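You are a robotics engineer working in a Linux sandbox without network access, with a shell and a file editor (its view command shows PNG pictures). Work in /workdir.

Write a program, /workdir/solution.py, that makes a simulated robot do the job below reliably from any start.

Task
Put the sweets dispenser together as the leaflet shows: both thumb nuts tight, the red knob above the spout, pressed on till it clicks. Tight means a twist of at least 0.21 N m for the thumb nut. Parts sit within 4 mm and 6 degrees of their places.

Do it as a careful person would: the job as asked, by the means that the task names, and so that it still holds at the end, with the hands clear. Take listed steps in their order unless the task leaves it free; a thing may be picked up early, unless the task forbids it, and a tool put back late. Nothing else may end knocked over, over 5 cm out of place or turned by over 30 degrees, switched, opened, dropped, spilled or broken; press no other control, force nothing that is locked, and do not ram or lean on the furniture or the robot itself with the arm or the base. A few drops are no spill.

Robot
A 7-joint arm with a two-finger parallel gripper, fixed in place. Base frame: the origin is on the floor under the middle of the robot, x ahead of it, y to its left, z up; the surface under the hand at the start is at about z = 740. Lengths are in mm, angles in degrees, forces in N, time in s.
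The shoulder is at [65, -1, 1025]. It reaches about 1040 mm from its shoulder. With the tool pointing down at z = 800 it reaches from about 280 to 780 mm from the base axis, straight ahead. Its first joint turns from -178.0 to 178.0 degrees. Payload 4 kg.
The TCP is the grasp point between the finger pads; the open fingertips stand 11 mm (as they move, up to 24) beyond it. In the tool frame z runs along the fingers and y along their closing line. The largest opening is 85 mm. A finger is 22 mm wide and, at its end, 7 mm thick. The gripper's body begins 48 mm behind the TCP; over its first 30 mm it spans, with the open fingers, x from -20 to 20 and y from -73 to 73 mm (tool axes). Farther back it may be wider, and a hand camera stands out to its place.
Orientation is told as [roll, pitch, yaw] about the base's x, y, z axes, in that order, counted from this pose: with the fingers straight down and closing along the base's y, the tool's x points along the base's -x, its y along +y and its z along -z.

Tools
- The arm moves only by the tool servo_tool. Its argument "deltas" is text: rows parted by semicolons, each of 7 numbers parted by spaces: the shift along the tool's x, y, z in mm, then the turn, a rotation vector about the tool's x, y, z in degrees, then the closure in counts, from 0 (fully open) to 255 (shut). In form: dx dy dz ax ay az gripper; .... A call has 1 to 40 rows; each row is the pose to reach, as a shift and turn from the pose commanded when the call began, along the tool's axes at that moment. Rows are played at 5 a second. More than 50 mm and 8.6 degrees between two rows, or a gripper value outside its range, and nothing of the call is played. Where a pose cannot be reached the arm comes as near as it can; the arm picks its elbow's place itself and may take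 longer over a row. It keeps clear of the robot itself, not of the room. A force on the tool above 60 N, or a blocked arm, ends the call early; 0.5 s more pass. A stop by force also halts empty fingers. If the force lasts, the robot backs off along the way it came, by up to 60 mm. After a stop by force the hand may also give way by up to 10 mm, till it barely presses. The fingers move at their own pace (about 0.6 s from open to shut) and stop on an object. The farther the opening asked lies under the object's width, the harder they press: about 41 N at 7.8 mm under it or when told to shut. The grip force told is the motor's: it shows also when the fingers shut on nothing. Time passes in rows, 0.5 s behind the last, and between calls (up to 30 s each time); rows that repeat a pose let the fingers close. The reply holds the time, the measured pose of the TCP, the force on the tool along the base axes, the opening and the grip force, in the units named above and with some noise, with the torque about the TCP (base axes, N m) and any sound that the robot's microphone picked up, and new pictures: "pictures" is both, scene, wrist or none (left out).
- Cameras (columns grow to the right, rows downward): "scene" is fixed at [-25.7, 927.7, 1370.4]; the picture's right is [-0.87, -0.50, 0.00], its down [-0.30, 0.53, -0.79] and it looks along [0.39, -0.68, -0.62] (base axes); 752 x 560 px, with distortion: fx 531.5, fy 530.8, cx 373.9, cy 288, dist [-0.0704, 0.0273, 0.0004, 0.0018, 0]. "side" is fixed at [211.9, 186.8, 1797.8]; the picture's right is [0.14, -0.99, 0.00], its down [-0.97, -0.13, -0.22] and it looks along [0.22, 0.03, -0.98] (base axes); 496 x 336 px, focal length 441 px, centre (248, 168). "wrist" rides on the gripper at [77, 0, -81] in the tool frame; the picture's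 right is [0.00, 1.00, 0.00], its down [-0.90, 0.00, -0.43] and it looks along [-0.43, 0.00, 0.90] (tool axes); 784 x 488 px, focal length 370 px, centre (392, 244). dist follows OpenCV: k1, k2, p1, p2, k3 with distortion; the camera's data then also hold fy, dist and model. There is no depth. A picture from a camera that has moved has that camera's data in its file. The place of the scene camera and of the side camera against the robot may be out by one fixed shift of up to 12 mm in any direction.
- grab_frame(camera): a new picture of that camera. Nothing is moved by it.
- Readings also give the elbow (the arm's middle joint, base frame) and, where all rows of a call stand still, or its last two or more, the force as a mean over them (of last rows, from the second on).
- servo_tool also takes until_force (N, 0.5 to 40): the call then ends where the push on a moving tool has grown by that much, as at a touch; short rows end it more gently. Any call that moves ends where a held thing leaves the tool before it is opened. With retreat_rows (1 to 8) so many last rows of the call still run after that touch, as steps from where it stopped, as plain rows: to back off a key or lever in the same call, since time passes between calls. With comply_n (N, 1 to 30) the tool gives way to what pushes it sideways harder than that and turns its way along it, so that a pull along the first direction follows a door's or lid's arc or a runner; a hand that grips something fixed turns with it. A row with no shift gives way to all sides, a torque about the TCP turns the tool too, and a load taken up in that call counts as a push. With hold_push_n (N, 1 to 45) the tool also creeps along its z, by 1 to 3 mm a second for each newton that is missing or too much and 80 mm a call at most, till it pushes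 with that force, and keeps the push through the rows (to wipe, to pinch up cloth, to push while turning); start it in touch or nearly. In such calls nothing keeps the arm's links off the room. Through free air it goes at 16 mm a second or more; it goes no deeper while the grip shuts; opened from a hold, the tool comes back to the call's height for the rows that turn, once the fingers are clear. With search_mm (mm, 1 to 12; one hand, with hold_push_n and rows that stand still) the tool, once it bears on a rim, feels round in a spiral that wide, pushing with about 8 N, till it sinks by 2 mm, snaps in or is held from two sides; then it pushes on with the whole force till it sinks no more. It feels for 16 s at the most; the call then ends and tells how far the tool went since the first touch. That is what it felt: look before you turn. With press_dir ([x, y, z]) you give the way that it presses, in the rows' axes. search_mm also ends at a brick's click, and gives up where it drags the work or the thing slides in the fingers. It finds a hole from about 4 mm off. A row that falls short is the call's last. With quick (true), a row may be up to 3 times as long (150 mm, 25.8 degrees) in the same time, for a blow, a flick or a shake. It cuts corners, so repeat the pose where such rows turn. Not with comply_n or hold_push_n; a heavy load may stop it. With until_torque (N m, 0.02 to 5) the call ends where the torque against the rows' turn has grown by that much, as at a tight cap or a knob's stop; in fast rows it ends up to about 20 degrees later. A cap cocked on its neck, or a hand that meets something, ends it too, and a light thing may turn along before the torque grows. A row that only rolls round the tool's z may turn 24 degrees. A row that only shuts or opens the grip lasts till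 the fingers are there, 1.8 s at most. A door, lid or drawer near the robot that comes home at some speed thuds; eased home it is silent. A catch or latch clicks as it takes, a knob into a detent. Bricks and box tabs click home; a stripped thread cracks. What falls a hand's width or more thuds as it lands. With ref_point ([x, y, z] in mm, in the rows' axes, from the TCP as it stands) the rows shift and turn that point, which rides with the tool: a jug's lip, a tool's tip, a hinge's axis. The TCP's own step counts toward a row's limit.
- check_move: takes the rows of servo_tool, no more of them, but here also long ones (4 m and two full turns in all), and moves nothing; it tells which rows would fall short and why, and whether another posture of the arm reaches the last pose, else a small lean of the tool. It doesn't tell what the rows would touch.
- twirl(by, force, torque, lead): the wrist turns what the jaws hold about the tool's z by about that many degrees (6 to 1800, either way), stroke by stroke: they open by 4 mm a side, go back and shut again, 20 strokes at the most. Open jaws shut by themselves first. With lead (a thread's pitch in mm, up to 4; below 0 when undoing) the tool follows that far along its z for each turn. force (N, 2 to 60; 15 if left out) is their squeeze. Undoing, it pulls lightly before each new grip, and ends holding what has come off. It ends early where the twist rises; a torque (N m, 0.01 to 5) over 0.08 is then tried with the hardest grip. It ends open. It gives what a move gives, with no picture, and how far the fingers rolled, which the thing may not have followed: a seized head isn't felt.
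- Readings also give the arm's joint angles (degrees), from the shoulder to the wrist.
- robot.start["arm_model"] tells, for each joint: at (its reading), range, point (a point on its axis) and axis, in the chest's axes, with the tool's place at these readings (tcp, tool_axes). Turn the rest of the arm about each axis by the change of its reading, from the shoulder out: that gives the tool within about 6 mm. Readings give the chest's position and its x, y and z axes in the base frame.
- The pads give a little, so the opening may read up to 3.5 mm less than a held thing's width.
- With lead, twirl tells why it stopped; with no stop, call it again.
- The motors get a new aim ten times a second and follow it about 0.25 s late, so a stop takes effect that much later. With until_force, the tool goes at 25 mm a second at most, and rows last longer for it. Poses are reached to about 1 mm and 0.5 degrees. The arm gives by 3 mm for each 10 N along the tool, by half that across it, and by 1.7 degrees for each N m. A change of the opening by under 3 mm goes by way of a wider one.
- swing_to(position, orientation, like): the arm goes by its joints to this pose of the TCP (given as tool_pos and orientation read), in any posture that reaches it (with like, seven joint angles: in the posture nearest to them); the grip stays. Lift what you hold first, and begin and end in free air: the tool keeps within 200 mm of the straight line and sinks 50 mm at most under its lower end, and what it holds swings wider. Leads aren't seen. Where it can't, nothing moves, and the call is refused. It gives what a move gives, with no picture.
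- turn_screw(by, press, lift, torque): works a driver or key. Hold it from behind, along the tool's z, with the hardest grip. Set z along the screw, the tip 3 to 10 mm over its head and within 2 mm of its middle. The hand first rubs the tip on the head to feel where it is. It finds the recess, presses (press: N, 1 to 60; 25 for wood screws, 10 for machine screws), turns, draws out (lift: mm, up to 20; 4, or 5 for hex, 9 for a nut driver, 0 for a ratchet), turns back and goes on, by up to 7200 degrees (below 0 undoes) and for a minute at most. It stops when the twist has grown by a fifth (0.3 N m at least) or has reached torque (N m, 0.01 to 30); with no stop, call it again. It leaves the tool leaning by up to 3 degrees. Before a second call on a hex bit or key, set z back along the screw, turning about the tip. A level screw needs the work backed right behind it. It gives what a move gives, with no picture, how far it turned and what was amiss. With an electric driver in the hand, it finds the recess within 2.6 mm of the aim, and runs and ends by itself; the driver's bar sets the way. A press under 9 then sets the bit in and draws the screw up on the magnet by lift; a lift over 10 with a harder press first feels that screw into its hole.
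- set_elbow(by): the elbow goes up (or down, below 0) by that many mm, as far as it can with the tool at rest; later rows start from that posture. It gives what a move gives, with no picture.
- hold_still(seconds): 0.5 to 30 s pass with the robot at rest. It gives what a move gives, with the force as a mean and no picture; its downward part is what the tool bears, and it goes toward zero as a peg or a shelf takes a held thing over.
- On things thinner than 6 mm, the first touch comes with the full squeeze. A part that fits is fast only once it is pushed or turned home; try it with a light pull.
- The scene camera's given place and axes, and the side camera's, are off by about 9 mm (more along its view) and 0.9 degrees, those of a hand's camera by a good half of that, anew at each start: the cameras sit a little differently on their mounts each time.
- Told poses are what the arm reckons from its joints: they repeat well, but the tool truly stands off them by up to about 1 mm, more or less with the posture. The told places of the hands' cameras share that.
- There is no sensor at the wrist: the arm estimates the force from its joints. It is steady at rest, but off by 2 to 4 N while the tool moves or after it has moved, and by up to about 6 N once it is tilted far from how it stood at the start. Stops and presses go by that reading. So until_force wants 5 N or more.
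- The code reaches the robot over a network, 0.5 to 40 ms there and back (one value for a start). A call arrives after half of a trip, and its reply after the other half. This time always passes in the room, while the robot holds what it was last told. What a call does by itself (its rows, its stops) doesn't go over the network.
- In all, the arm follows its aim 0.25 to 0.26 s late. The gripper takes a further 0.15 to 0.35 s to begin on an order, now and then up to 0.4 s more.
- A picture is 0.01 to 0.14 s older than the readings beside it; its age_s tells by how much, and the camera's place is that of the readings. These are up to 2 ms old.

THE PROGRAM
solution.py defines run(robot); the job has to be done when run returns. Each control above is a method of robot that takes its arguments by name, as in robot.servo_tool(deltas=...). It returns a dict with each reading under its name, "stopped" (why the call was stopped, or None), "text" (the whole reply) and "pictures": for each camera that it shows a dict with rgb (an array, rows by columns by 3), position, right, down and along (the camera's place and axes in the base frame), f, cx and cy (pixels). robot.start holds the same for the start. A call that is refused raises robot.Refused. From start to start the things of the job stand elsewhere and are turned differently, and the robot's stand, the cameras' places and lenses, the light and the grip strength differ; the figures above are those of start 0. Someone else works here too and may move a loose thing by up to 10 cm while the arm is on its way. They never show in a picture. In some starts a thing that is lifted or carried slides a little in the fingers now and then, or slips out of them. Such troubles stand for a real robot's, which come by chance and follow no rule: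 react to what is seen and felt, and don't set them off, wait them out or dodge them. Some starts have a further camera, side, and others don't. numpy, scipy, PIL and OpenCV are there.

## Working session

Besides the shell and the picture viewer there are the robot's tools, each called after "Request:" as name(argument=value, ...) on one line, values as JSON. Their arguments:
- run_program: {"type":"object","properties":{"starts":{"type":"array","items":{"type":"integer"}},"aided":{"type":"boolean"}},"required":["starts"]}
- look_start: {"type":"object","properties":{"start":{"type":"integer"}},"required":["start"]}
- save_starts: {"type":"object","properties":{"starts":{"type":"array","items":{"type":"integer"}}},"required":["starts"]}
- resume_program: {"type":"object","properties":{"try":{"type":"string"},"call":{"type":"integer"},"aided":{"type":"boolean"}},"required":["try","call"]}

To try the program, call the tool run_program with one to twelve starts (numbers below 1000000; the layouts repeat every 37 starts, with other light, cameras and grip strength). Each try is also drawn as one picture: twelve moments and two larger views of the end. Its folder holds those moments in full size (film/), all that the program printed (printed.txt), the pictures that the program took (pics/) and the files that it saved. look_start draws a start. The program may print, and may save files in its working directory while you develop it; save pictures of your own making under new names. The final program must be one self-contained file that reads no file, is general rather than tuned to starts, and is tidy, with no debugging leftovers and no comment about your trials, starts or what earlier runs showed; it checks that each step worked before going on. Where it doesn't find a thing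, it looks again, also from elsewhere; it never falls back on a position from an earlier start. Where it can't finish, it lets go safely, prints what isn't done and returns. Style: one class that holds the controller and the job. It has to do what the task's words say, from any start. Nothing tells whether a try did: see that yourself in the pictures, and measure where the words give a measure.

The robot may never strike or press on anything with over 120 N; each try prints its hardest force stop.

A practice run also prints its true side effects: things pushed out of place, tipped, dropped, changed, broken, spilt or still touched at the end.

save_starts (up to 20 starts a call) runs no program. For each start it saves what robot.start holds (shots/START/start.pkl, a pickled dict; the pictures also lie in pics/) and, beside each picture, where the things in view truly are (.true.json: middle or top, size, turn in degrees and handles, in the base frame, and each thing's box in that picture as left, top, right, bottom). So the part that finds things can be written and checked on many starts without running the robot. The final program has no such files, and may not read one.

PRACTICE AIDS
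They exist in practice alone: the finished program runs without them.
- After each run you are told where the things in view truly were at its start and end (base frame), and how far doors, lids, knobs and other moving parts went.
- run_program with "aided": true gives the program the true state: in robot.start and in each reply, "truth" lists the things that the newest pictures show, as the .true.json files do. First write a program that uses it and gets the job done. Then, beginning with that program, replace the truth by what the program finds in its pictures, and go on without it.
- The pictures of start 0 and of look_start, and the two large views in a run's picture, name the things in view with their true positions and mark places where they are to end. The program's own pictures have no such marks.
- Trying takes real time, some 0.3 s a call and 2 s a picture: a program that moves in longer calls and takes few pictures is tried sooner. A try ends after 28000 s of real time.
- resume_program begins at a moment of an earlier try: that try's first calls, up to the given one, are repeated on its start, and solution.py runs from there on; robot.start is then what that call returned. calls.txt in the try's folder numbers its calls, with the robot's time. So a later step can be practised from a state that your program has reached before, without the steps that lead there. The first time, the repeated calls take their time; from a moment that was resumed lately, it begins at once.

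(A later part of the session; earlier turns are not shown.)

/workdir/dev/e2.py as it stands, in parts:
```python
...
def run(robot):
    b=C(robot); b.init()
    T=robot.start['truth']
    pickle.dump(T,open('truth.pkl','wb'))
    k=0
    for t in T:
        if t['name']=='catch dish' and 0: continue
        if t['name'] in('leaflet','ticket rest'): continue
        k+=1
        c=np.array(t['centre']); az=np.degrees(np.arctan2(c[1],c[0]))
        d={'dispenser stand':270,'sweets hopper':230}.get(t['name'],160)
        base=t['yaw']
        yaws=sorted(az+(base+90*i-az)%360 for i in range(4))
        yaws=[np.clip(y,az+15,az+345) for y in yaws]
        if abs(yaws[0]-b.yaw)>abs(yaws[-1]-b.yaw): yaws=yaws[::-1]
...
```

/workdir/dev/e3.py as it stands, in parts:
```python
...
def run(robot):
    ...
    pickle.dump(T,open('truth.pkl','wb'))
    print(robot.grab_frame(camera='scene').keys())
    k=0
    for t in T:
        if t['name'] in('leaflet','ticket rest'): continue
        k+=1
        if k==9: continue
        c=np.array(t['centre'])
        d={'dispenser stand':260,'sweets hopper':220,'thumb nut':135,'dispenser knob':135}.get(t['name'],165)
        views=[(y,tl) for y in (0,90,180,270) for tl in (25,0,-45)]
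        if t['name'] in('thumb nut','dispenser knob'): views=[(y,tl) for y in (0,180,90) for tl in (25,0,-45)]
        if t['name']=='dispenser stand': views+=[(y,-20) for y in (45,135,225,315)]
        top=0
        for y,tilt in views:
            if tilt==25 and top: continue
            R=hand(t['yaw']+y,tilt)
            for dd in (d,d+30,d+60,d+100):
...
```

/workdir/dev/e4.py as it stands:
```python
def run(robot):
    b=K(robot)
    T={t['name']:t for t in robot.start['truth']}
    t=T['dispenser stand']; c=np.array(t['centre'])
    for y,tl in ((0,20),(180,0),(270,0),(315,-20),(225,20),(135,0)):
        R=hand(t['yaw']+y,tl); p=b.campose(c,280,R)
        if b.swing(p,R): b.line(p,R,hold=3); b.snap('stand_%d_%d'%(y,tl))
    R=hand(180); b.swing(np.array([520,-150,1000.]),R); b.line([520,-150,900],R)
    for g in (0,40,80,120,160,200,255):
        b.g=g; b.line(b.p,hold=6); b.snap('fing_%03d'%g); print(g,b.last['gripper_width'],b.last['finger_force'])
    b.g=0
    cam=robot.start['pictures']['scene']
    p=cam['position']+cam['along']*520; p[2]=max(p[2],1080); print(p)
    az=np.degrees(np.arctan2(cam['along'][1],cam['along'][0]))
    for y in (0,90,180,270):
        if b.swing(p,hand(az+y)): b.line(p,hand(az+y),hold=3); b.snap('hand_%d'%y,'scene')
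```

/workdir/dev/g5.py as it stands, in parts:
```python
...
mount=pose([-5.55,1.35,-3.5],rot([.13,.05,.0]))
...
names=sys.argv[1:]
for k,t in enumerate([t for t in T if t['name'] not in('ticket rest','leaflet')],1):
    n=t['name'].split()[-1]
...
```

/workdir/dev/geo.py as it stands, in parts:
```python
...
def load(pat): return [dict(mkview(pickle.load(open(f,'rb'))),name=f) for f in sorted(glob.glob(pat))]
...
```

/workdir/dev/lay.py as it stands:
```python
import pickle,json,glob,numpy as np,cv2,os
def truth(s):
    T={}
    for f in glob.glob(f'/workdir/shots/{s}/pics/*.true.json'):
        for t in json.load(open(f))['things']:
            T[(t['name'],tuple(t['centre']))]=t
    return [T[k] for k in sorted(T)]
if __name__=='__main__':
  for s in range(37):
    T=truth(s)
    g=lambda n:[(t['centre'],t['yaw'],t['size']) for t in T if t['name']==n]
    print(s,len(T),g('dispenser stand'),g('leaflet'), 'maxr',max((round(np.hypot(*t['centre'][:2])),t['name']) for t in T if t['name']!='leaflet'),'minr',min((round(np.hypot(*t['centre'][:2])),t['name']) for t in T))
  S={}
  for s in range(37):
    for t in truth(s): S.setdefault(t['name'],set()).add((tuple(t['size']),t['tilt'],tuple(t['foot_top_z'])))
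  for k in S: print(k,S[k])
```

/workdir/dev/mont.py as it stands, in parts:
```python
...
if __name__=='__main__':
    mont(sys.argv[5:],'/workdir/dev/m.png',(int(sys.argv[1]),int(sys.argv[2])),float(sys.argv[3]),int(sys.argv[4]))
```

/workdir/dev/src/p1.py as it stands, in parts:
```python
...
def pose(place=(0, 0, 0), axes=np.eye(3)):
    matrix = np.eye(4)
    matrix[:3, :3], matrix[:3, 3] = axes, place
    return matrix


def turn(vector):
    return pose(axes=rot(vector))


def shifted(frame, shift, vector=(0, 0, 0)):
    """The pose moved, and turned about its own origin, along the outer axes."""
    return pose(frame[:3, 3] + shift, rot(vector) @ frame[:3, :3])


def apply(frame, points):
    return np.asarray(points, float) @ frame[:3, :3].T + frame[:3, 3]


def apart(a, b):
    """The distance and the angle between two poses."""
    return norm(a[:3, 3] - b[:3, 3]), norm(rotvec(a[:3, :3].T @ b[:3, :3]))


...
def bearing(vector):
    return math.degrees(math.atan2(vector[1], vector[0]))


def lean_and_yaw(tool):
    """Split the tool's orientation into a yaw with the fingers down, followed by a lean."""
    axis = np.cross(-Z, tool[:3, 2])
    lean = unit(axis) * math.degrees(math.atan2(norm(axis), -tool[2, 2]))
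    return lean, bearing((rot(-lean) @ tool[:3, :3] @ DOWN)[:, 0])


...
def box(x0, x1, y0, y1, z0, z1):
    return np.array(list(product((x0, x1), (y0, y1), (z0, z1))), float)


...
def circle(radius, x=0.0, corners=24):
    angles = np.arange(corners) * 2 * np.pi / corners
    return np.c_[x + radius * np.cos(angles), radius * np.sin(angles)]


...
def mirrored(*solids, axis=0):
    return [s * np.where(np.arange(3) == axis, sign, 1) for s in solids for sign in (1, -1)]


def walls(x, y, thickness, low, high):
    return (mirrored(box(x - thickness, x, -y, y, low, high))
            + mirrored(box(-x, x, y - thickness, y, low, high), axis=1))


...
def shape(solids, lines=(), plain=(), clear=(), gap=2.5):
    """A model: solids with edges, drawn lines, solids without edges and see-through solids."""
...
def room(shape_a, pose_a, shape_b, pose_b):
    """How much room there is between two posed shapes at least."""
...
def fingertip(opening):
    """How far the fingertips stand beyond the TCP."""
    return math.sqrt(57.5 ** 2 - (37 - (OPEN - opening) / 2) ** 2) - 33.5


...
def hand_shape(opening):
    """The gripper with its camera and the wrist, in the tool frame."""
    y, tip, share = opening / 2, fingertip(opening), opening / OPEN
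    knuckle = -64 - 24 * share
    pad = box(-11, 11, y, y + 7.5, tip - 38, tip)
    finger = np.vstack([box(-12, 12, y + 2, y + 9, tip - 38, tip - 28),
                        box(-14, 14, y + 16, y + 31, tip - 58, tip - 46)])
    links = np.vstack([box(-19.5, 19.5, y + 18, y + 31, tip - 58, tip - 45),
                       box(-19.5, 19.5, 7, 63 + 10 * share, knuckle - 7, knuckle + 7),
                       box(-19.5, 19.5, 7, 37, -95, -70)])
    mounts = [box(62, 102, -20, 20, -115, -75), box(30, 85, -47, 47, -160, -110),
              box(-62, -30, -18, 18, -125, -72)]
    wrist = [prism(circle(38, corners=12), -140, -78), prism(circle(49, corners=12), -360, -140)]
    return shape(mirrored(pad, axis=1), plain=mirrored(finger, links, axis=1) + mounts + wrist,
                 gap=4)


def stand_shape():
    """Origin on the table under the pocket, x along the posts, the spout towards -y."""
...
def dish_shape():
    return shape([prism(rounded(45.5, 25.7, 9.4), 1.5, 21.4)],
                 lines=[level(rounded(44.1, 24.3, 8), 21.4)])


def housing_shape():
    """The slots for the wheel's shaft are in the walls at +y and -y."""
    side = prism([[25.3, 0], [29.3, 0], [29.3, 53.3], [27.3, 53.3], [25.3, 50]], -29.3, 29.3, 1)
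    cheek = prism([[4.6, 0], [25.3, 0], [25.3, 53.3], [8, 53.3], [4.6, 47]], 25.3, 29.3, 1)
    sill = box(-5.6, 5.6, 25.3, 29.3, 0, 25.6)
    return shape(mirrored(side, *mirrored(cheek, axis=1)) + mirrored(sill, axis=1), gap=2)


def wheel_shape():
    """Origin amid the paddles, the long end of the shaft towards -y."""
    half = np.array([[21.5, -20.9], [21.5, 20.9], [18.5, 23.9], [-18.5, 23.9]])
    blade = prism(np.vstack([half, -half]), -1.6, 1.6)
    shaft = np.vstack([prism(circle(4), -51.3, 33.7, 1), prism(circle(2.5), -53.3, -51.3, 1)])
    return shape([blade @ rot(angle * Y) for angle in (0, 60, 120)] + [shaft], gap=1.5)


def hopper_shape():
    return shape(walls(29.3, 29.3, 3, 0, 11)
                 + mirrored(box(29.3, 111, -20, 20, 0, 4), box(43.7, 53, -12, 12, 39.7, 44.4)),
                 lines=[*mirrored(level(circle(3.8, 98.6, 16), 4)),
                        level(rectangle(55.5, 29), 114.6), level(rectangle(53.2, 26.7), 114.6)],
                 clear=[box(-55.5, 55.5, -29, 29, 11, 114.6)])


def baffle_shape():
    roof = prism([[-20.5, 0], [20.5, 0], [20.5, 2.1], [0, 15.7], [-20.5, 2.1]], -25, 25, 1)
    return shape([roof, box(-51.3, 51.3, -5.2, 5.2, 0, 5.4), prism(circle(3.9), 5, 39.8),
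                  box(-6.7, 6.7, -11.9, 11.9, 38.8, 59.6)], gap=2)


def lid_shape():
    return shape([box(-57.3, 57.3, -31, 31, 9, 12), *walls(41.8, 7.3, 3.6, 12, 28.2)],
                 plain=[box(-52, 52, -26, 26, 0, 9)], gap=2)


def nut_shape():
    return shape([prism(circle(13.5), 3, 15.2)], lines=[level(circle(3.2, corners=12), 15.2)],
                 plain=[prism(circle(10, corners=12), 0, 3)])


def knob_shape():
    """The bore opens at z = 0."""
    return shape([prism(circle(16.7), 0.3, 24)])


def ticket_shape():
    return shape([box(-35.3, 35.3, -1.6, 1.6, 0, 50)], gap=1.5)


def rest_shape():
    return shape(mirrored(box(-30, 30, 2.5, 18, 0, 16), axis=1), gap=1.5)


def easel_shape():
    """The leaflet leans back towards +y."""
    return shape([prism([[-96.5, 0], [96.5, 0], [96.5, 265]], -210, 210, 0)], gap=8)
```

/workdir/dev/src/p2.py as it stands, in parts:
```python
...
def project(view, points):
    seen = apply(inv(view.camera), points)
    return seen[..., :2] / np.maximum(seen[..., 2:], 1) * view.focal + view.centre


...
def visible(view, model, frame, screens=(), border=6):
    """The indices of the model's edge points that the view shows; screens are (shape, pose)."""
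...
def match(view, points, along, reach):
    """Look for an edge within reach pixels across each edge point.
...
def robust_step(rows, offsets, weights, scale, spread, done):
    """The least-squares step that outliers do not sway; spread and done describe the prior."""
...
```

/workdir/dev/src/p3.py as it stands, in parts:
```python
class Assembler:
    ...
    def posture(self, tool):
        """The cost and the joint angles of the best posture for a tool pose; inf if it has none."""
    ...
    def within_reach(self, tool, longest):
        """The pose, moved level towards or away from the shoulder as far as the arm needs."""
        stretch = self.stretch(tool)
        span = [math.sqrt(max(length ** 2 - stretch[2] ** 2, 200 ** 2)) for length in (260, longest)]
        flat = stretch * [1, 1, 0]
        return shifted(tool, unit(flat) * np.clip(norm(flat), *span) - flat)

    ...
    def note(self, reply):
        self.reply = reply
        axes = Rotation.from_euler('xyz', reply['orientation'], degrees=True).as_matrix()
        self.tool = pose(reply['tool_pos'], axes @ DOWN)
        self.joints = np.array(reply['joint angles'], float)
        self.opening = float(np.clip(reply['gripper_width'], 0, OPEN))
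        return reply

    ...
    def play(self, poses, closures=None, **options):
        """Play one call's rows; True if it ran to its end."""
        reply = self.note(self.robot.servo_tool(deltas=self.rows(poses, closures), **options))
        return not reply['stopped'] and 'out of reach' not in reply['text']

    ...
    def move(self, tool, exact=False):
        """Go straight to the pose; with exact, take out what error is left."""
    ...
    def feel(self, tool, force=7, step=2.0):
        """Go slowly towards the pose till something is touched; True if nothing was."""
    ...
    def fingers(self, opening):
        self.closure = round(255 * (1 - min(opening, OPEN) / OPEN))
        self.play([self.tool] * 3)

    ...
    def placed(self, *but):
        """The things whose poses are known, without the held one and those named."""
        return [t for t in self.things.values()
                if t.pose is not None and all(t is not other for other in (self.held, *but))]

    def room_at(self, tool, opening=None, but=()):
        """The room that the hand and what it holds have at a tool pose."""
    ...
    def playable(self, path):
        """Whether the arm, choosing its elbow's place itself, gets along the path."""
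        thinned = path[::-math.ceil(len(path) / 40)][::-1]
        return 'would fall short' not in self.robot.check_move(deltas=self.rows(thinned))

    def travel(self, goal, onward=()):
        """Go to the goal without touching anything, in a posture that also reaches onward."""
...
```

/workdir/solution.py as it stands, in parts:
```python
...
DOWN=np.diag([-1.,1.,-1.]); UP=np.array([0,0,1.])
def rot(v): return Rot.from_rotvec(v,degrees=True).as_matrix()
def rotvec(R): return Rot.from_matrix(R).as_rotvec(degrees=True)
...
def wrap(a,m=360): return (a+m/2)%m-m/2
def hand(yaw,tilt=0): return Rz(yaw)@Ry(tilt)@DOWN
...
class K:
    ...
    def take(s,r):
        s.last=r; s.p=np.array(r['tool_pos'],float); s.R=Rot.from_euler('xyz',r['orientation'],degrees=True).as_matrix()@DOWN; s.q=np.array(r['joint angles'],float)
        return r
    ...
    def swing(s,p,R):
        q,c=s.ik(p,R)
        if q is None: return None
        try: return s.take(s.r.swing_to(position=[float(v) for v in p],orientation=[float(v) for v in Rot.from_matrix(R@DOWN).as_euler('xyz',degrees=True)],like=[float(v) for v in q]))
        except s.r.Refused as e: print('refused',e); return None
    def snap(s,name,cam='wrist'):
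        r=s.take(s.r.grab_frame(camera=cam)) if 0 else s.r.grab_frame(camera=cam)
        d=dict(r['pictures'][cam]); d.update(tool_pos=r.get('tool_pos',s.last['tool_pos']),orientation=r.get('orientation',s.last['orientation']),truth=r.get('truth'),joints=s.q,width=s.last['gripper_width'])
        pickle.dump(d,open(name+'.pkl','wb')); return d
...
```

```bash
cd /workdir/dev/src && cat > p1b.py <<'EOF'

def grips(opening, width, floor, middle, yaws, leans=(0, 10, 20, 30, 40), at=(0, 0), cost=0):
    """Ways to hold a thing that is width thick, with the pads no lower than floor.

    The tool's axis goes through the point at, at the height middle.
    """
    found = []
    for yaw, lean in product(yaws, {sign * lean for lean in leans for sign in (1, -1)}):
        axes = rot(yaw * Z) @ rot(lean * Y) @ DOWN
        tip = floor + 11 * abs(math.sin(math.radians(lean)))
        place = np.r_[at, middle] + axes[:, 2] * ((tip - middle) / axes[2, 2] - fingertip(width))
        found.append(Record(tool=pose(place, axes), opening=opening, width=width,
                            cost=cost + 1.5 * abs(lean)))
    return found


def catalogue():
    """The things: model, colour, symmetry, place in the stand's frame, length of the way in, grips."""
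    def thing(name, model, colour, period=180, seat=(0, 0, 0), way_in=0, holds=(), rise=0, axes=np.eye(3)):
        return name, Record(name=name, shape=model, colour=colour, period=period, rise=rise,
                            seat=pose(seat, axes), way_in=way_in, grips=holds, pose=None, done=False)

    across, lengthwise = (0, 180), (90, 270)
    nut = nut_shape(), 'yellow', 30
    nut_grips = grips(45, 27, 5, 10, across, (0, 10, 20, 30))
    return dict([
        thing('stand', stand_shape(), 'grey', 360),
        thing('leaflet', easel_shape(), 'grey', 360),
        thing('dish', dish_shape(), 'grey', 180, (0, -99.4, 9), 4,
              grips(22, 1.5, 8, 15, across, at=(0, -25))
              + grips(22, 1.5, 8, 15, lengthwise, (0, 10, 20, 30), at=(44.8, 0), cost=40)),
        thing('housing', housing_shape(), 'grey', 180, (0, 0, 69.5), 9.2,
              grips(78, 58, 27, 40, lengthwise) + grips(78, 58, 27, 40, across, cost=10)),
        thing('wheel', wheel_shape(), 'blue', 360, (0, 0, 99.1), 45,
              grips(38, 24, 6, 17, lengthwise), rise=18.7),
        thing('hopper', hopper_shape(), 'red', 180, (0, 0, 124.2), 11,
              grips(80, 58, 85, 100, across)
              + grips(24, 2.3, 85, 100, lengthwise, at=(54.3, 0), cost=60)),
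        thing('left nut', *nut, (-98.5, 0, 128.2), 7, nut_grips),
        thing('right nut', *nut, (98.5, 0, 128.2), 7, nut_grips),
        thing('knob', knob_shape(), 'red', 30, (0, -32, 99.1), 22,
              grips(52, 33, 4, 13, (0,), (0, 15, 30, 45, 55)), axes=rot(90 * X)),
        thing('baffle', baffle_shape(), 'yellow', 180, (0, 0, 168.6), 71,
              grips(34, 13.4, 41, 50, lengthwise) + grips(40, 23.8, 41, 50, across, cost=30)),
        thing('lid', lid_shape(), 'red', 180, (0, 0, 229.8), 9, grips(36, 14.6, 14.5, 21, across)),
        thing('ticket', ticket_shape(), 'grey', 180, (0, 0, 241.8), 17,
              grips(26, 3, 27, 38, across), rise=5),
        thing('rest', rest_shape(), 'grey')])

EOF
cat > p4.py <<'EOF'
    # ------------------------------------------------------------ seeing

    def look(self):
        """A new picture of the wrist camera."""
        picture = self.robot.grab_frame(camera='wrist')['pictures']['wrist']
        axes = Rotation.from_matrix(np.c_[picture['right'], picture['down'], picture['along']])
        told = pose(picture['position'], axes.as_matrix())
        image = picture['rgb'].astype(np.float32)
        image = cv2.GaussianBlur(image * (130 / np.median(image.mean(2))), (0, 0), 0.7)
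        return Record(told=told, camera=told @ self.mount, image=image, tool=self.tool, hand=self.hand(),
                      focal=np.array([picture['f'], picture.get('fy', picture['f'])]),
                      centre=np.array([picture['cx'], picture['cy']]) - 0.5)

    def screens(self, view, thing):
        """What may hide a thing in a view."""
        near = [(t.shape, t.pose) for t in self.placed(thing) if t.name != 'leaflet']
        if self.held and self.held is not thing:
            near.append((self.held.shape, view.tool @ self.hold))
        return [(view.hand, view.tool)] + near

    def fit(self, thing, frame, views, spread, reaches=(6, 4, 3, 2, 2), pivot=None, axes=np.eye(3)):
        """Fit the thing's edges to the views, from a pose that is off by about spread.

        spread holds shifts and turns about the pivot, along the axes; six more values let the
        camera's mount be fitted too.  Gives the pose and the share of edges found.
        """
        model, spread = thing.shape, np.maximum(spread, 1e-3)
        done, pivot = np.zeros(len(spread)), frame[:3, 3] if pivot is None else pivot
        for reach in reaches:
            rows, offsets, weights = [], [], []
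            for view in views:
                view.camera = view.told @ self.mount
                index = visible(view, model, frame, self.screens(view, thing))
                if len(index) < 8:
                    continue
                points = apply(frame, model.points[index])
                offset, weight, change = match(view, points, model.along[index] @ frame[:3, :3].T, reach)
                rows.append(np.hstack([np.c_[change @ a, np.radians(np.cross(points - p, change)) @ a]
                                       for p, a in ((pivot, axes),
                                                    (view.camera[:3, 3], -view.told[:3, :3]))]))
                offsets.append(offset)
                weights.append(weight)
            if not rows:
                return frame, 0.0
            rows, offsets, weights = np.vstack(rows), np.hstack(offsets), np.hstack(weights)
            step = robust_step(rows[:, :len(spread)], offsets, weights, reach / 4, spread, done)
            done += step
            frame = pose(pivot + axes @ step[:3], rot(axes @ step[3:6])) @ pose(-pivot) @ frame
            pivot = pivot + axes @ step[:3]
            if len(step) > 6:
                self.mount = shifted(self.mount, step[6:9], step[9:])
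        return frame, float(np.mean((weights > 0.2) & (np.abs(offsets) < 1.2)))

    def viewpoint(self, target, distance, yaw, tilt):
        """The tool pose from which the camera sees the target; it looks straight down at tilt 25."""
        axes = rot(yaw * Z) @ rot(tilt * Y) @ DOWN
        return pose(target - axes @ (CAMERA + distance * SIGHT), axes)

    def calibrate(self):
        """Fit the stand and the camera's mount together, from views all round the stand."""
        stand, views = self.things['stand'], []
        target = apply(stand.pose, [0, -35, 50])
        for spin, tilt in ((-130, 0), (-90, 20), (-45, -5), (0, 10), (45, 25), (90, -10), (130, 10)):
            tools = [self.viewpoint(target, distance, bearing(target) + 180 + spin, tilt + more)
                     for more in (0, 10, -10) for distance in (290, 340)]
            tool = next((t for t in tools if self.posture(t)[0] < 90 and self.room_at(t) > 35), None)
            if tool is not None:
                self.travel(tool)
                views.append(self.look())
        spread = [8, 8, 1.5, 0.1, 0.1, 3, 6, 6, 10, 0.7, 0.7, 0.7]
        stand.pose, share = self.fit(stand, stand.pose, views, spread, (14, 10, 8, 6, 4, 3, 3, 2, 2))
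        return share

EOF
cat > p5.py <<'EOF'
    # ------------------------------------------------------------ handling

    def turns(self, thing):
        return [turn(angle * Z) for angle in range(0, 360, thing.period)]

    def price(self, tool, way, length, opening, thing):
        """What it costs to have the tool at the pose, having come that far along the way."""
        cost = max(self.posture(shifted(tool, -back * way))[0] for back in (0, length))
        if cost == math.inf:
            return cost
        gap = min(room(self.hand(opening), shifted(tool, -back * way), t.shape, t.pose)
                  for back in (0, length / 2, length) for t in self.placed(thing))
        gap = min(gap, apply(tool, self.hand(opening).rim)[:, 2].min() - TABLE + 3)
        return cost + 8 * max(0, 6 - gap) if gap > self.tight else math.inf

    tight = -12

    def plan(self, thing, goals):
        """The cheapest grip that takes the thing from where it is to one of the goals."""
        best = Record(cost=math.inf)
        for grip in sorted(thing.grips, key=lambda g: g.cost):
            if grip.cost >= best.cost:
                break
            takes = [thing.pose @ spin for spin in self.turns(thing)]
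            take_costs = [self.price(t @ grip.tool, (t @ grip.tool)[:3, 2], 60, grip.opening, thing)
                          for t in takes]
            if grip.cost + min(take_costs) >= best.cost:
                continue
            put_costs = [self.price(g @ grip.tool, -g[:3, 2], thing.way_in + 25, grip.width + 8, thing)
                         for g in goals]
            cost = grip.cost + min(take_costs) + min(put_costs)
            if cost < best.cost:
                best = Record(cost=cost, grip=grip, start=takes[np.argmin(take_costs)],
                              goal=goals[np.argmin(put_costs)])
        return best

    def pick(self, thing, plan):
        grip, thing.pose = plan.grip, plan.start
        tool = thing.pose @ grip.tool
        self.fingers(grip.opening)
        backs = [tool @ pose(-back * Z) for back in (110, 85, 60)]
        self.travel(next(t for t in backs if self.posture(t)[0] < math.inf), [tool])
        self.move(self.tool)
        view = self.look()
        lean = 4 if thing.name == 'ticket' else 0
        thing.pose, share = self.fit(thing, thing.pose, [view], [5, 5, 0, lean, lean, 5 * (thing.period > 30)], (10, 8, 6, 4, 3, 2, 2))
        self.show('pick', view, thing, share)
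        tool = thing.pose @ grip.tool
        self.move(tool @ pose(-35 * Z), exact=True)
        if not self.feel(tool, 8, 5):
            print('touched', self.reply['stopped'])
        self.move(tool, exact=True)
        self.fingers(0)
        print('width', self.opening, self.reply['finger_force'])
        self.held, self.hold = thing, inv(self.tool) @ thing.pose
        self.move(self.within_reach(shifted(self.tool, 40 * Z), 725))
        self.inspect()

    def inspect(self, view=None):
        thing, view = self.held, view or self.look()
        frame, share = self.fit(thing, view.tool @ self.hold, [view], [3, 1, 3, 1, 3, 1.5], (10, 8, 6, 4, 3, 2, 2),
                                apply(view.tool, (fingertip(self.opening) - 10) * Z), view.tool[:3, :3])
        old, self.hold = self.hold, inv(view.tool) @ frame
        print('hold change', (self.hold[:3, 3] - old[:3, 3]).round(2), rotvec(self.hold[:3, :3] @ old[:3, :3].T).round(2))
        self.show('held', view, thing, share)

    def put(self, thing, goal):
        way, stand = -goal[:3, 2], self.things['stand']
        over = shifted(goal, -(thing.way_in + 14) * way)
        self.travel(shifted(over, -15 * way) @ inv(self.hold), [goal @ inv(self.hold)])
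        self.move(over @ inv(self.hold), exact=True)
        view = self.look()
        self.inspect(view)
        seen, share = self.fit(stand, stand.pose, [view], [1, 1, 0.5, 0, 0, 0.3], (4, 3, 2, 2))
        print('stand', (inv(stand.pose) @ seen)[:3, 3].round(2), rotvec((inv(stand.pose) @ seen)[:3, :3]).round(2), share)
        goal = seen @ inv(stand.pose) @ goal
        self.move(shifted(goal, -(thing.way_in + 4) * way) @ inv(self.hold), exact=True)
        self.mark('hover ' + thing.name, goal)
        self.feel(shifted(goal, 4 * way) @ inv(self.hold), 7, 1.5)
        print('seat', (inv(goal) @ self.tool @ self.hold)[:3, 3].round(2), self.reply['stopped'], self.reply['force'])
        return goal

    def release(self, width):
        thing, self.held = self.held, None
        thing.pose = self.tool @ self.hold
        self.fingers(width + 10)
        self.move(self.within_reach(self.tool @ pose(-50 * Z), 725))

    def install(self, name):
        thing = self.things[name]
        seat = self.things['stand'].pose @ thing.seat
        plan = self.plan(thing, [seat @ spin for spin in self.turns(thing)])
        print(name, 'plan', plan.cost, rotvec(plan.grip.tool[:3, :3] @ DOWN).round())
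        self.pick(thing, plan)
        self.put(thing, plan.goal)
        self.release(plan.grip.width)
        thing.done = True
EOF
cat > ../harness.py <<'EOF'


# ======================================================= dev harness
import pickle, time, base64, zlib
NAMES={'catch dish':'dish','wheel housing':'housing','paddle wheel':'wheel','sweets hopper':'hopper','hopper baffle':'baffle','hopper lid':'lid','sweets ticket':'ticket','dispenser knob':'knob','dispenser stand':'stand','ticket rest':'rest','leaflet':'leaflet','thumb nut':'nut'}
def true_pose(t):
    n=NAMES[t['name']]; R=rot(t['yaw']*Z); p=np.array(t['centre'],float); p[2]=TABLE
    if n=='stand': p+=R@[0,44,0]
    if n=='wheel': p+=R@[0,9.8,18.7]
    if n=='ticket': p[2]+=5
    return n,pose(p,R)
def draw(view,items,scale=1):
    im=np.clip(view.image,0,255).astype(np.uint8)
    if scale!=1: im=cv2.resize(im,None,fx=scale,fy=scale,interpolation=cv2.INTER_CUBIC)
    for (model,frame,screens),col in zip(items,[(255,0,255)]+[(0,255,255)]*20):
        for u in (project(view,apply(frame,model.points[visible(view,model,frame,screens)]))+.5)*scale-.5:
            cv2.circle(im,tuple(np.round(u*16).astype(int)),10,col,-1,cv2.LINE_AA,4)
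    return im
class Proxy:
    def __init__(s,r): s.r=r; s.n=0; s.start=r.start; s.Refused=r.Refused; s.truth=r.start.get('truth'); s.pic=None
    def __getattr__(s,k):
        f=getattr(s.r,k)
        def g(**a):
            s.n+=1; r=f(**a)
            if r.get('pictures'): s.truth=r.get('truth'); s.pic=r['pictures'].get('wrist')
            if r.get('stopped') and 'as much as was asked' not in r['stopped']: print('   [%d %s stopped: %s]'%(s.n,k,r['stopped'][:200]))
            if 'out of reach' in r['text']: print('   [%d out of reach]'%s.n)
            if 'would fall short' in r: print('   [%d check: %s]'%(s.n,r['would fall short'][:160]))
            if k=='swing_to': print('   [%d swing]'%s.n)
            for key in r:
                if 'sound' in key or 'heard' in key: print('   [%d %s: %s]'%(s.n,key,r[key]))
            return r
        return g
class Dev(Assembler):
    def __init__(s,robot,state=None):
        s.shots=0
        if state is None: super().__init__(Proxy(robot))
        else:
            d=pickle.loads(zlib.decompress(base64.b64decode(state))); s.robot=Proxy(robot); s.robot.n=d.pop('n')
            s.things=catalogue(); held=d.pop('held')
            for k,v in d.pop('things').items(): vars(s.things[k]).update(v)
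            vars(s).update(d); s.held=held and s.things[held]
            if 'tool_pos' in robot.start: s.note(robot.start)
    def mark(s,name,extra=None):
        d={k:v for k,v in vars(s).items() if k not in('robot','things','held','reply')}
        d.update(n=s.robot.n,held=s.held and s.held.name,extra=extra,things={k:{a:b for a,b in vars(t).items() if a in('pose','done')} for k,t in s.things.items()})
        pickle.dump(d,open('mark_%s.pkl'%name.replace(' ','_'),'wb')); print('== mark',name,'call',s.robot.n,'t',s.reply.get('t'),'cpu %.0f'%time.process_time())
    def look(s):
        v=super().look(); v.truth=s.robot.truth; v.opening=s.opening; v.rgb=s.robot.pic['rgb']; return v
    def dump(s,tag,view,**more):
        s.shots+=1
        d={k:v for k,v in vars(view).items() if k in('told','camera','tool','focal','centre','truth','opening','rgb')}
        d.update(more,mount=s.mount,held=s.held and s.held.name,hold=s.hold,poses={k:t.pose for k,t in s.things.items()})
        pickle.dump(d,open('v%03d_%s.pkl'%(s.shots,tag.replace(' ','_')),'wb'))
    def show(s,tag,view,thing,share):
        frame=view.tool@s.hold if thing is s.held else thing.pose
        s.dump(tag+'_'+thing.name,view,frame=frame,name=thing.name)
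        items=[(thing.shape,frame,s.screens(view,thing))]+[(t.shape,t.pose,s.screens(view,t)) for t in s.placed(thing) if t.name=='stand']
        cv2.imwrite('v%03d_%s_%s.jpg'%(s.shots,tag,thing.name.replace(' ','_')),draw(view,items)[::-1,::-1,::-1])
        err=''
        for t in view.truth or []:
            n,P=true_pose(t)
            if n in thing.name:
                c=apply(frame,(thing.shape.rim.min(0)+thing.shape.rim.max(0))/2)
                if norm(c-t['centre'])<30: err=' err %s yaw %.1f tilt %s'%((c-t['centre']).round(1),wrap(bearing(frame[:3,0])-t['yaw'],thing.period),t['tilt'])
        print('  v%03d %s %s share %.2f%s'%(s.shots,tag,thing.name,share,err))
    def from_truth(s,truth):
        for t in truth:
            n,P=true_pose(t)
            if n=='nut': n='left nut' if s.things['left nut'].pose is None or apart(s.things['left nut'].pose,P)[0]<5 else 'right nut'
            s.things[n].pose=P
EOF
cat > ../build.py <<'EOF'
import sys,glob,pickle,zlib,base64
# build.py [main.py [mark.pkl]]
src=''.join(open(f).read() for f in sorted(glob.glob('/workdir/dev/src/p*.py')))
open('/workdir/dev/core.py','w').write(src+open('/workdir/dev/harness.py').read())
if len(sys.argv)>1 and sys.argv[1]=='final': open('/workdir/solution.py','w').write(src)
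elif len(sys.argv)>1:
    st='None'
    if len(sys.argv)>2:
        raw=open(sys.argv[2],'rb').read(); st=repr(base64.b64encode(zlib.compress(raw)).decode()); print('resume call',pickle.loads(raw)['n'])
    open('/workdir/solution.py','w').write(src+open('/workdir/dev/harness.py').read()+'\nSTATE='+st+'\n'+open(sys.argv[1]).read())
EOF
cat > ../m1.py <<'EOF'
def run(robot):
    a=Dev(robot,STATE)
    a.from_truth(robot.start['truth'])
    st=a.things['stand']
    if a.things['leaflet'].pose is None: a.things['leaflet'].pose=st.pose@pose([0,260,0])
    print('cal',a.calibrate(),a.mount[:3,3],rotvec(a.mount[:3,:3]),st.pose[:3,3],rotvec(st.pose[:3,:3]))
    for n in ('dish','housing','wheel','hopper'):
        a.mark('before '+n); a.install(n)
    a.mark('before nuts')
EOF
cd /workdir; python3 dev/build.py dev/m1.py; cd dev; OMP_NUM_THREADS=1 python3 - <<'EOF'
import time; t=time.time()
from core import *
import pickle
class R: 
    start=pickle.load(open('/workdir/shots/0/start.pkl','rb')); Refused=Exception
a=Dev(R()); print(time.time()-t)
for k,t in a.things.items(): print(k,len(t.shape.points),len(t.shape.rim),len(t.shape.whole[0]))
import lay
a.from_truth(lay.truth(0)); st=a.things['stand']
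print(len(a.hand().rim))
for n in ('dish','housing','wheel','hopper','left nut','knob','baffle','lid','ticket'):
    t=time.time(); th=a.things[n]; seat=st.pose@th.seat; p=a.plan(th,[seat@s for s in a.turns(th)])
    print(n,round(p.cost),lean_and_yaw(p.grip.tool),lean_and_yaw(p.goal@p.grip.tool),a.posture(p.goal@p.grip.tool)[1].round(),round(time.time()-t,2)); th.pose=p.goal
EOF
python3 -c "
import sys; sys.path.insert(0,'/workdir/dev')
from lay import truth
for s in (0,1,2,3,4): print([(t['centre'],t['yaw']) for t in truth(s) if 'wheel' in t['name'] and 'padd' in t['name']])"; cat g5.py
```

```text
0.8066818714141846
stand 4724 1604 170
leaflet 352 126 5
dish 548 184 30
housing 862 432 54
wheel 1608 428 80
hopper 1152 492 54
left nut 180 160 40
right nut 180 160 40
knob 312 152 26
baffle 776 274 45
lid 784 408 36
ticket 328 120 6
rest 488 168 12
894
dish 26 (array([ 0., -0.,  0.]), 0.0) (array([ 0., -0.,  0.]), -45.00000000000001) [ 47.  36.   0. 114.   0.  29.  88.] 0.28
housing 2 (array([ 0., -0.,  0.]), 89.99999999999999) (array([ 0., -0.,  0.]), -135.00000000000003) [46. 40. -0. 85. -0. 55. -1.] 0.12
wheel 36 (array([ 0., -0.,  0.]), -90.00000000000001) (array([ 0., -0.,  0.]), -135.00000000000003) [46. 39. -0. 84. -0. 57. -1.] 0.17
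hopper 6 (array([ 0., -0.,  0.]), 180.0) (array([ 0., -0.,  0.]), -45.00000000000003) [46. 33.  0. 75.  0. 72. 89.] 0.08
left nut 44 (array([ 2.4492936e-15,  2.0000000e+01, -0.0000000e+00]), 180.0) (array([-19.31851653,  -5.1763809 ,   0.        ]), -75.0) [65. 50.  0. 59. 13. 86. 38.] 2.5
knob 150 (array([ 0., 55., -0.]), 0.0) (array([  7.37346743, -44.20258735,   0.        ]), 54.658224541758) [  72.   34.    0.  129.  -81.  -39. -110.] 1.32
[([170.0, 634.0, 759.0], -57.0)]
[([126.0, 639.0, 759.0], -17.0)]
[([67.0, 662.0, 759.0], -16.0)]
[([276.0, 666.0, 759.0], -57.0)]
[([59.0, 560.0, 759.0], -27.0)]
from geo import *
run='/workdir/runs/008_start17/'
T=pickle.load(open(run+'truth.pkl','rb'))
mount=pose([-5.55,1.35,-3.5],rot([.13,.05,.0]))
ims=[]
names=sys.argv[1:]
for k,t in enumerate([t for t in T if t['name'] not in('ticket rest','leaflet')],1):
    n=t['name'].split()[-1]
    vs=load(run+f'{n}{k}_*.pkl')
    if n not in names or not vs: continue
    f=globals()[n]; M=pose([*t['centre'][:2],740],Rz(t['yaw'])); free=[1,1,0,0,0,n not in('nut','knob')]
    if n=='wheel': M=M@pose([0,11.5,19]); free=[1,1,1,0,0,1]
    if n=='ticket': M=M@pose([0,2,5],rot([5,0,0])); free=[1,1,0,1,1,1]
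    it=dict(build=f,dims=dims(f),M=M,views=vs,free=free)
    joint([it],mount,[8,6,5,4,3,3,3,3,2,2,2],fitcam=False)
    print('   truth',t['centre'],t['yaw'])
    vs.sort(key=lambda v:v['cam'][2,2])
    ims+=[overlay(v,[(it['m'],it['M'])],2.4 if n!='hopper' else 1.7) for v in (vs[0],vs[len(vs)//2],vs[-1])]
sheet(ims,'m.png',1920)Traceback (most recent call last):
  File "<stdin>", line 13, in <module>
OverflowError: cannot convert float infinity to integer
```

```bash
cd /workdir; python3 - <<'EOF'
p='dev/src/p1.py'; s=open(p).read()
s=s.replace("clear=[box(-55.5, 55.5, -29, 29, 11, 114.6)])","clear=[box(-55.5, 55.5, -29, 29, 11, 39), *walls(55.5, 29, 2.3, 39, 114.6)])")
open(p,'w').write(s)
EOF
python3 dev/build.py dev/m1.py
```

```text
(no output)
```

Request:
run_program(starts=[0], aided=true)

```text
start 0: the program ran to its end; ended at 203 s after 154 calls; force stops 0; side effects: none; picture: runs/011_start0/film.png
truly, at the start (base frame, mm): catch dish middle [351.0, 174.0, 751.0], turned -8.0 degrees; wheel housing middle [431.0, 518.0, 766.0], turned -65.0 degrees; paddle wheel middle [170.0, 634.0, 759.0], turned -57.0 degrees; sweets hopper middle [219.0, 467.0, 797.0], turned -133.0 degrees; hopper baffle middle [614.0, 132.0, 770.0], turned -2.0 degrees; hopper lid middle [558.0, 267.0, 754.0], turned -140.0 degrees; sweets ticket middle [657.0, 18.0, 770.0], turned -52.0 degrees; thumb nut middle [208.0, 301.0, 747.0], turned 92.0 degrees; thumb nut middle [536.0, 23.0, 747.0], turned 78.0 degrees; dispenser knob middle [750.0, 296.0, 752.0], turned -120.0 degrees; dispenser stand middle [393.0, 351.0, 808.0], turned -45.0 degrees
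truly, at the end (base frame, mm): catch dish middle [355.0, 311.0, 761.0], turned 135.0 degrees; wheel housing middle [424.0, 382.0, 836.0], turned -45.0 degrees; paddle wheel middle [418.0, 376.0, 840.0], turned -45.0 degrees; sweets hopper middle [172.0, 538.0, 797.0], turned -137.0 degrees; hopper baffle middle [614.0, 132.0, 770.0], turned -2.0 degrees; hopper lid middle [558.0, 267.0, 754.0], turned -140.0 degrees; sweets ticket middle [657.0, 18.0, 770.0], turned -52.0 degrees; thumb nut middle [208.0, 301.0, 747.0], turned 92.0 degrees; thumb nut middle [536.0, 23.0, 747.0], turned 78.0 degrees; dispenser knob middle [750.0, 296.0, 752.0], turned -120.0 degrees; dispenser stand middle [393.0, 351.0, 808.0], turned -45.0 degrees; leaflet middle [628.0, 546.0, 873.0], turned -44.0 degrees
5 check: row 25, 26 (row 25: joint 6, 7 at its end (1 is at the shoulder); short by 2.0 mm and 62.0 degrees; another posture of the arm reaches the last pose)]
   [27 swing]
  v001 pick dish share 0.00 err [0.  0.  0.5] yaw 0.0 tilt 0
width 2.8 35.7
hold change [ 0. -0.  0.] [-0. -0. -0.]
  v002 held dish share 0.00 err [-0.  -1.1  0.3] yaw -0.0 tilt 0
hold change [-0. -0.  0.] [-0. -0.  0.]
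  v003 held dish share 0.00 err [-0.9 -0.1  0.6] yaw -0.1 tilt 0
stand [-0.  0.  0.] [0. 0. 0.] 0.0
== mark hover dish call 55 t 76.7 cpu 2
seat [0.18 0.02 1.04] stopped in row 9: the force on the tool changed by as much as was asked; the commanded pose now lies on the row's line, as far along as the tool got [1.0, -0.3, 0.3]
== mark before housing call 58 t 81.6 cpu 2
housing plan 1.554611881045672 [ 0.  0. 90.]
  v004 pick housing share 0.00 err [0.  0.  0.6] yaw 0.0 tilt 0
width 58.0 41.2
hold change [ 0. -0.  0.] [ 0.  0. -0.]
  v005 held housing share 0.00 err [-0.1 -0.3  0.4] yaw 0.0 tilt 0
hold change [ 0. -0.  0.] [-0.  0.  0.]
  v006 held housing share 0.00 err [ 0.5 -0.7  0.1] yaw 0.2 tilt 0
stand [-0.  0.  0.] [0. 0. 0.] 0.0
== mark hover housing call 87 t 115.3 cpu 3
seat [-0.25  0.09  0.7 ] stopped in row 12: the force on the tool changed by as much as was asked; the commanded pose now lies on the row's line, as far along as the tool got [-0.3, 0.9, 1.8]
== mark before wheel call 90 t 120.8 cpu 3
wheel plan 38.49636823506029 [ -0.  -0. -90.]
  v007 pick wheel share 0.00 err [ 0.   0.  -0.3] yaw 0.0 tilt 90
width 23.6 41.1
hold change [-0. -0.  0.] [-0.  0. -0.]
  v008 held wheel share 0.00 err [ 0.7 -0.5 -0.6] yaw -1.0 tilt 90
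hold change [0. 0. 0.] [0. 0. 0.]
  v009 held wheel share 0.00 err [ 0.5 -0.4 -0.4] yaw -0.3 tilt 90
stand [-0.  0.  0.] [0. 0. 0.] 0.0
== mark hover wheel call 119 t 154.2 cpu 4
seat [-0.4   0.45  0.4 ] stopped in row 36: the force on the tool changed by as much as was asked; the commanded pose now lies on the row's line, as far along as the tool got [0.4, 0.7, 1.1]
== mark before hopper call 122 t 164.9 cpu 4
hopper plan 5.675538488356778 [  0.   0. 180.]
  v010 pick hopper share 0.00 err [0.  0.  0.3] yaw 0.0 tilt 0
width 0.0 32.0
hold change [0. 0. 0.] [-0. -0.  0.]
  v011 held hopper share 0.00
hold change [ 0.  0. -0.] [-0. -0.  0.]
  v012 held hopper share 0.00
stand [-0.  0.  0.] [0. 0. 0.] 0.0
== mark hover hopper call 151 t 197.0 cpu 4
seat [ 0.53 -0.19 -4.3 ] None [0.7, 0.7, 1.6]
== mark before nuts call 154 t 203.0 cpu 4
```

```bash
cd /workdir; python3 - <<'EOF'
p='dev/src/p1.py'; s=open(p).read()
s=s.replace("""plain=mirrored(finger, links, axis=1) + mounts + wrist,
                 gap=4)""","""plain=mirrored(finger, links, axis=1),
                 clear=mounts + wrist, gap=4)""")
open(p,'w').write(s)
EOF
python3 dev/build.py dev/m1.py; head -12 runs/011_start0/printed.txt; cat runs/011_start0/calls.txt | head -40 | tr '\n' ';'
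cat > dev/ld.py <<'EOF'
from core import *
import glob,os
class R: 
    start=pickle.load(open('/workdir/shots/0/start.pkl','rb')); Refused=Exception
A=Dev(R())
def loadv(f):
    d=pickle.load(open(f,'rb')); v=Record(**d); im=d['rgb'].astype(np.float32)
    v.image=cv2.GaussianBlur(im*(130/np.median(im.mean(2))),(0,0),.7); v.hand=hand_shape(round(d['opening'])); v.file=os.path.basename(f)
    return v
def setup(v):
    A.mount=v.mount; A.held=v.held and A.things[v.held]; A.hold=v.hold; A.tool=v.tool; A.opening=v.opening
    for k,p in v.poses.items(): A.things[k].pose=p
def sheet(ims,out='/workdir/dev/m.png',cols=2):
    h=max(i.shape[0] for i in ims); w=max(i.shape[1] for i in ims)
    ims=[np.pad(i,((0,h-i.shape[0]),(0,w-i.shape[1]),(0,0))) for i in ims]
    while len(ims)%cols: ims.append(ims[0]*0)
    cv2.imwrite(out,np.vstack([np.hstack(ims[i:i+cols]) for i in range(0,len(ims),cols)])[...,::-1])
def label(im,t):
    im=np.ascontiguousarray(im); cv2.putText(im,t,(4,16),0,.55,(255,255,0),1,cv2.LINE_AA); return im
EOF
cat > dev/js.py <<'EOF'
# js.py cols scale files...  : sheet of jpgs
import sys,cv2,numpy as np,os
cols=int(sys.argv[1]); sc=float(sys.argv[2]); ims=[]
for f in sys.argv[3:]:
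    im=cv2.imread(f); im=cv2.resize(im,None,fx=sc,fy=sc,interpolation=cv2.INTER_AREA); cv2.putText(im,os.path.basename(f)[:-4],(4,16),0,.5,(0,255,255),1,cv2.LINE_AA); ims.append(im)
h=max(i.shape[0] for i in ims); w=max(i.shape[1] for i in ims)
ims=[np.pad(i,((0,h-i.shape[0]),(0,w-i.shape[1]),(0,0))) for i in ims]
while len(ims)%cols: ims.append(ims[0]*0)
cv2.imwrite('/workdir/dev/m.png',np.vstack([np.hstack(ims[i:i+cols]) for i in range(0,len(ims),cols)]))
EOF
sed -i "s/    for n in ('dish','housing','wheel','hopper'):/    for n in ('dish','housing','wheel','hopper'):\n        if n=='hopper': a.travel(a.viewpoint(a.things[n].pose[:3,3],450,bearing(a.things[n].pose[:3,3])+180,25)); a.from_truth([t for t in a.look().truth if t['name']=='sweets hopper'])/" dev/m1.py; python3 dev/build.py dev/m1.py
```

```text
   [1 check: row 24, 25, 26, 27, 28, 29, 30, 31, 32, 33 (row 24: joint 6, 7 at its end (1 is at the shoulder); short by 3.0 mm and 66.0 degrees; another posture of the arm r]
   [3 swing]
cal 0.0 [0. 0. 0.] [0. 0. 0.] [424.11269837 382.11269837 740.        ] [  0.   0. -45.]
== mark before dish call 23 t 31.7 cpu 1
dish plan 25.515026801290464 [0. 0. 0.]
   [25 check: row 25, 26 (row 25: joint 6, 7 at its end (1 is at the shoulder); short by 2.0 mm and 62.0 degrees; another posture of the arm reaches the last pose)]
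   [27 swing]
  v001 pick dish share 0.00 err [0.  0.  0.5] yaw 0.0 tilt 0
width 2.8 35.7
hold change [ 0. -0.  0.] [-0. -0. -0.]
  v002 held dish share 0.00 err [-0.  -1.1  0.3] yaw -0.0 tilt 0
hold change [-0. -0.  0.] [-0. -0.  0.]
1 0.5 s check_move;2 1.4 s servo_tool;3 13.7 s swing_to;4 14.6 s servo_tool;5 14.7 s grab_frame;6 14.7 s check_move;7 17.9 s servo_tool;8 17.9 s grab_frame;9 18.0 s check_move;10 20.5 s servo_tool;11 20.5 s grab_frame;12 20.6 s check_move;13 22.8 s servo_tool;14 22.8 s grab_frame;15 22.9 s check_move;16 25.2 s servo_tool;17 25.2 s grab_frame;18 25.3 s check_move;19 29.2 s servo_tool;20 29.3 s grab_frame;21 29.4 s check_move;22 31.7 s servo_tool;23 31.7 s grab_frame;24 34.7 s servo_tool;25 34.8 s check_move;26 35.8 s servo_tool;27 43.6 s swing_to;28 44.7 s servo_tool;29 45.6 s servo_tool;30 45.7 s grab_frame;31 46.9 s servo_tool;32 47.8 s servo_tool;33 48.7 s servo_tool;34 49.7 s servo_tool;35 51.8 s servo_tool;36 52.7 s servo_tool;37 53.7 s servo_tool;38 54.6 s servo_tool;39 55.6 s servo_tool;40 57.1 s servo_tool;
```

Request:
run_program(starts=[0], aided=true)

```text
start 0: the program ran to its end; ended at 205 s after 157 calls; force stops 1, the hardest at 62 N; side effects: w disp housing is still touched; picture: runs/012_start0/film.png
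truly, at the start (base frame, mm): catch dish middle [351.0, 174.0, 751.0], turned -8.0 degrees; wheel housing middle [431.0, 518.0, 766.0], turned -65.0 degrees; paddle wheel middle [170.0, 634.0, 759.0], turned -57.0 degrees; sweets hopper middle [219.0, 467.0, 797.0], turned -133.0 degrees; hopper baffle middle [614.0, 132.0, 770.0], turned -2.0 degrees; hopper lid middle [558.0, 267.0, 754.0], turned -140.0 degrees; sweets ticket middle [657.0, 18.0, 770.0], turned -52.0 degrees; thumb nut middle [208.0, 301.0, 747.0], turned 92.0 degrees; thumb nut middle [536.0, 23.0, 747.0], turned 78.0 degrees; dispenser knob middle [750.0, 296.0, 752.0], turned -120.0 degrees; dispenser stand middle [393.0, 351.0, 808.0], turned -45.0 degrees
truly, at the end (base frame, mm): catch dish middle [354.0, 312.0, 761.0], turned 135.0 degrees; wheel housing middle [408.0, 397.0, 1043.0], turned 45.0 degrees; paddle wheel middle [95.0, 397.0, 759.0], turned 139.0 degrees; sweets hopper middle [222.0, 471.0, 797.0], turned -130.0 degrees; hopper baffle middle [614.0, 132.0, 770.0], turned -2.0 degrees; hopper lid middle [558.0, 267.0, 754.0], turned -140.0 degrees; sweets ticket middle [657.0, 18.0, 770.0], turned -52.0 degrees; thumb nut middle [208.0, 301.0, 747.0], turned 92.0 degrees; thumb nut middle [536.0, 23.0, 747.0], turned 78.0 degrees; dispenser knob middle [750.0, 296.0, 752.0], turned -120.0 degrees; dispenser stand middle [393.0, 351.0, 808.0], turned -45.0 degrees; leaflet middle [628.0, 546.0, 873.0], turned -44.0 degrees
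e now lies on the row's line, as far along as the tool got [3.4, 1.0, 2.1]
== mark before housing call 58 t 84.3 cpu 3
housing plan 1.578774941755961 [ 0.  0. 90.]
  v004 pick housing share 0.80 err [-1.  -1.2  0.7] yaw -0.2 tilt 0
width 58.0 41.1
hold change [ 0.83  0.72 -2.9 ] [0.04 0.04 0.03]
  v005 held housing share 0.83 err [-0.3 -0.8  2.5] yaw -0.1 tilt 0
hold change [ 0.17 -0.13  0.02] [-0.06  0.09 -0.06]
  v006 held housing share 0.86 err [-0.4 -0.3  2.9] yaw -0.2 tilt 0
stand [0.19 0.55 1.74] [-0.   -0.    0.02] 0.8205405405405405
== mark hover housing call 87 t 117.6 cpu 4
seat [ 0.28 -0.21  1.6 ] stopped in row 12: the force on the tool changed by as much as was asked; the commanded pose now lies on the row's line, as far along as the tool got [-0.8, -0.8, 1.7]
== mark before wheel call 90 t 123.0 cpu 4
wheel plan 36.959943643905966 [ -0.  -0. -90.]
  v007 pick wheel share 0.90 err [-0.4 -1.8 -0.3] yaw 0.2 tilt 90
width 23.2 41.1
hold change [-0.28 -0.1  -1.67] [-0.05 -0.42 -0.45]
  v008 held wheel share 0.83 err [-0.4 -1.   1.8] yaw -0.4 tilt 90
hold change [ 0.57  0.11 -0.02] [0.03 0.14 0.13]
  v009 held wheel share 0.91 err [-0.7 -0.9  2. ] yaw -0.2 tilt 90
stand [0.22 0.6  0.59] [ 0.    0.   -0.01] 0.8448098663926003
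== mark hover wheel call 119 t 155.9 cpu 4
seat [-0.49  0.17  1.58] stopped in row 35: the force on the tool changed by as much as was asked; the commanded pose now lies on the row's line, as far along as the tool got [0.6, 0.9, 2.0]
== mark before hopper call 125 t 169.0 cpu 4
hopper plan 5.691415599372968 [0. 0. 0.]
   [126 heard: thud, thud]
  v010 pick hopper share 0.40 err [-0.3 -1.1  0.3] yaw -0.3 tilt 0
touched stopped in row 5: the force on the tool changed by as much as was asked; the commanded pose now lies on the row's line, as far along as the tool got
   [137 servo_tool stopped: stopped in row 2: the held thing left the tool; the commanded pose is now the measured one]
   [139 servo_tool stopped: stopped in row 2: the force on the tool passed its limit at 62 N (the readings are from after the stop); the commanded pose is now the measured one]
width 81.6 36.5
hold change [-1.26 -0.82  2.75] [-0.3  -0.07  0.15]
  v011 held hopper share 0.12
hold change [-3.15  0.03 -1.44] [ 0.24 -1.16  1.15]
  v012 held hopper share 0.13
stand [-0.65 -0.45 -0.5 ] [ 0.    0.   -0.01] 0.7585513078470825
== mark hover hopper call 154 t 199.9 cpu 5
seat [-0.36 -0.08 -3.56] None [-0.6, 0.8, 1.9]
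== mark before nuts call 157 t 205.3 cpu 5
```

```bash
cd /workdir; head -22 runs/012_start0/printed.txt | cut -c1-200; python3 dev/js.py 3 0.82 runs/012_start0/v00[1-9]*.jpg
```

```text
   [1 check: row 24, 25, 26, 27, 28, 29, 30, 31, 32, 33 (row 24: joint 6, 7 at its end (1 is at the shoulder); short by 3.0 mm and 66.0 degrees; another posture of the arm r]
   [3 swing]
cal 0.8617721029212614 [ -3.06206338  -3.11657406 -14.04093621] [-0.71968874  0.09262735 -0.22634409] [422.52314457 381.07485426 740.22591437] [-4.31329930e-02  1.09108929e-01 -4.49472896e+01]
== mark before dish call 23 t 31.8 cpu 2
dish plan 25.543484867255334 [0. 0. 0.]
  v001 pick dish share 0.93 err [-2.2 -1.9  0.5] yaw 0.1 tilt 0
width 2.8 35.7
hold change [ 1.18  0.01 -3.13] [-0.61  0.66 -0.15]
  v002 held dish share 0.77 err [-0.5 -1.1  3.3] yaw 0.1 tilt 0
hold change [ 0.68 -0.29 -0.38] [-0.71 -1.55  0.14]
  v003 held dish share 0.71 err [-0.6 -0.   3.8] yaw -0.0 tilt 1
stand [0.09 0.21 0.36] [ 0.    0.   -0.08] 0.4605911330049261
== mark hover dish call 55 t 79.4 cpu 3
seat [-0.34  1.04  3.94] stopped in row 7: the force on the tool changed by as much as was asked; the commanded pose now lies on the row's line, as far along as the tool got [3.4, 1.0, 2.1]
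== mark before housing call 58 t 84.3 cpu 3
housing plan 1.578774941755961 [ 0.  0. 90.]
  v004 pick housing share 0.80 err [-1.  -1.2  0.7] yaw -0.2 tilt 0
width 58.0 41.1
hold change [ 0.83  0.72 -2.9 ] [0.04 0.04 0.03]
  v005 held housing share 0.83 err [-0.3 -0.8  2.5] yaw -0.1 tilt 0
hold change [ 0.17 -0.13  0.02] [-0.06  0.09 -0.06]
  v006 held housing share 0.86 err [-0.4 -0.3  2.9] yaw -0.2 tilt 0
```

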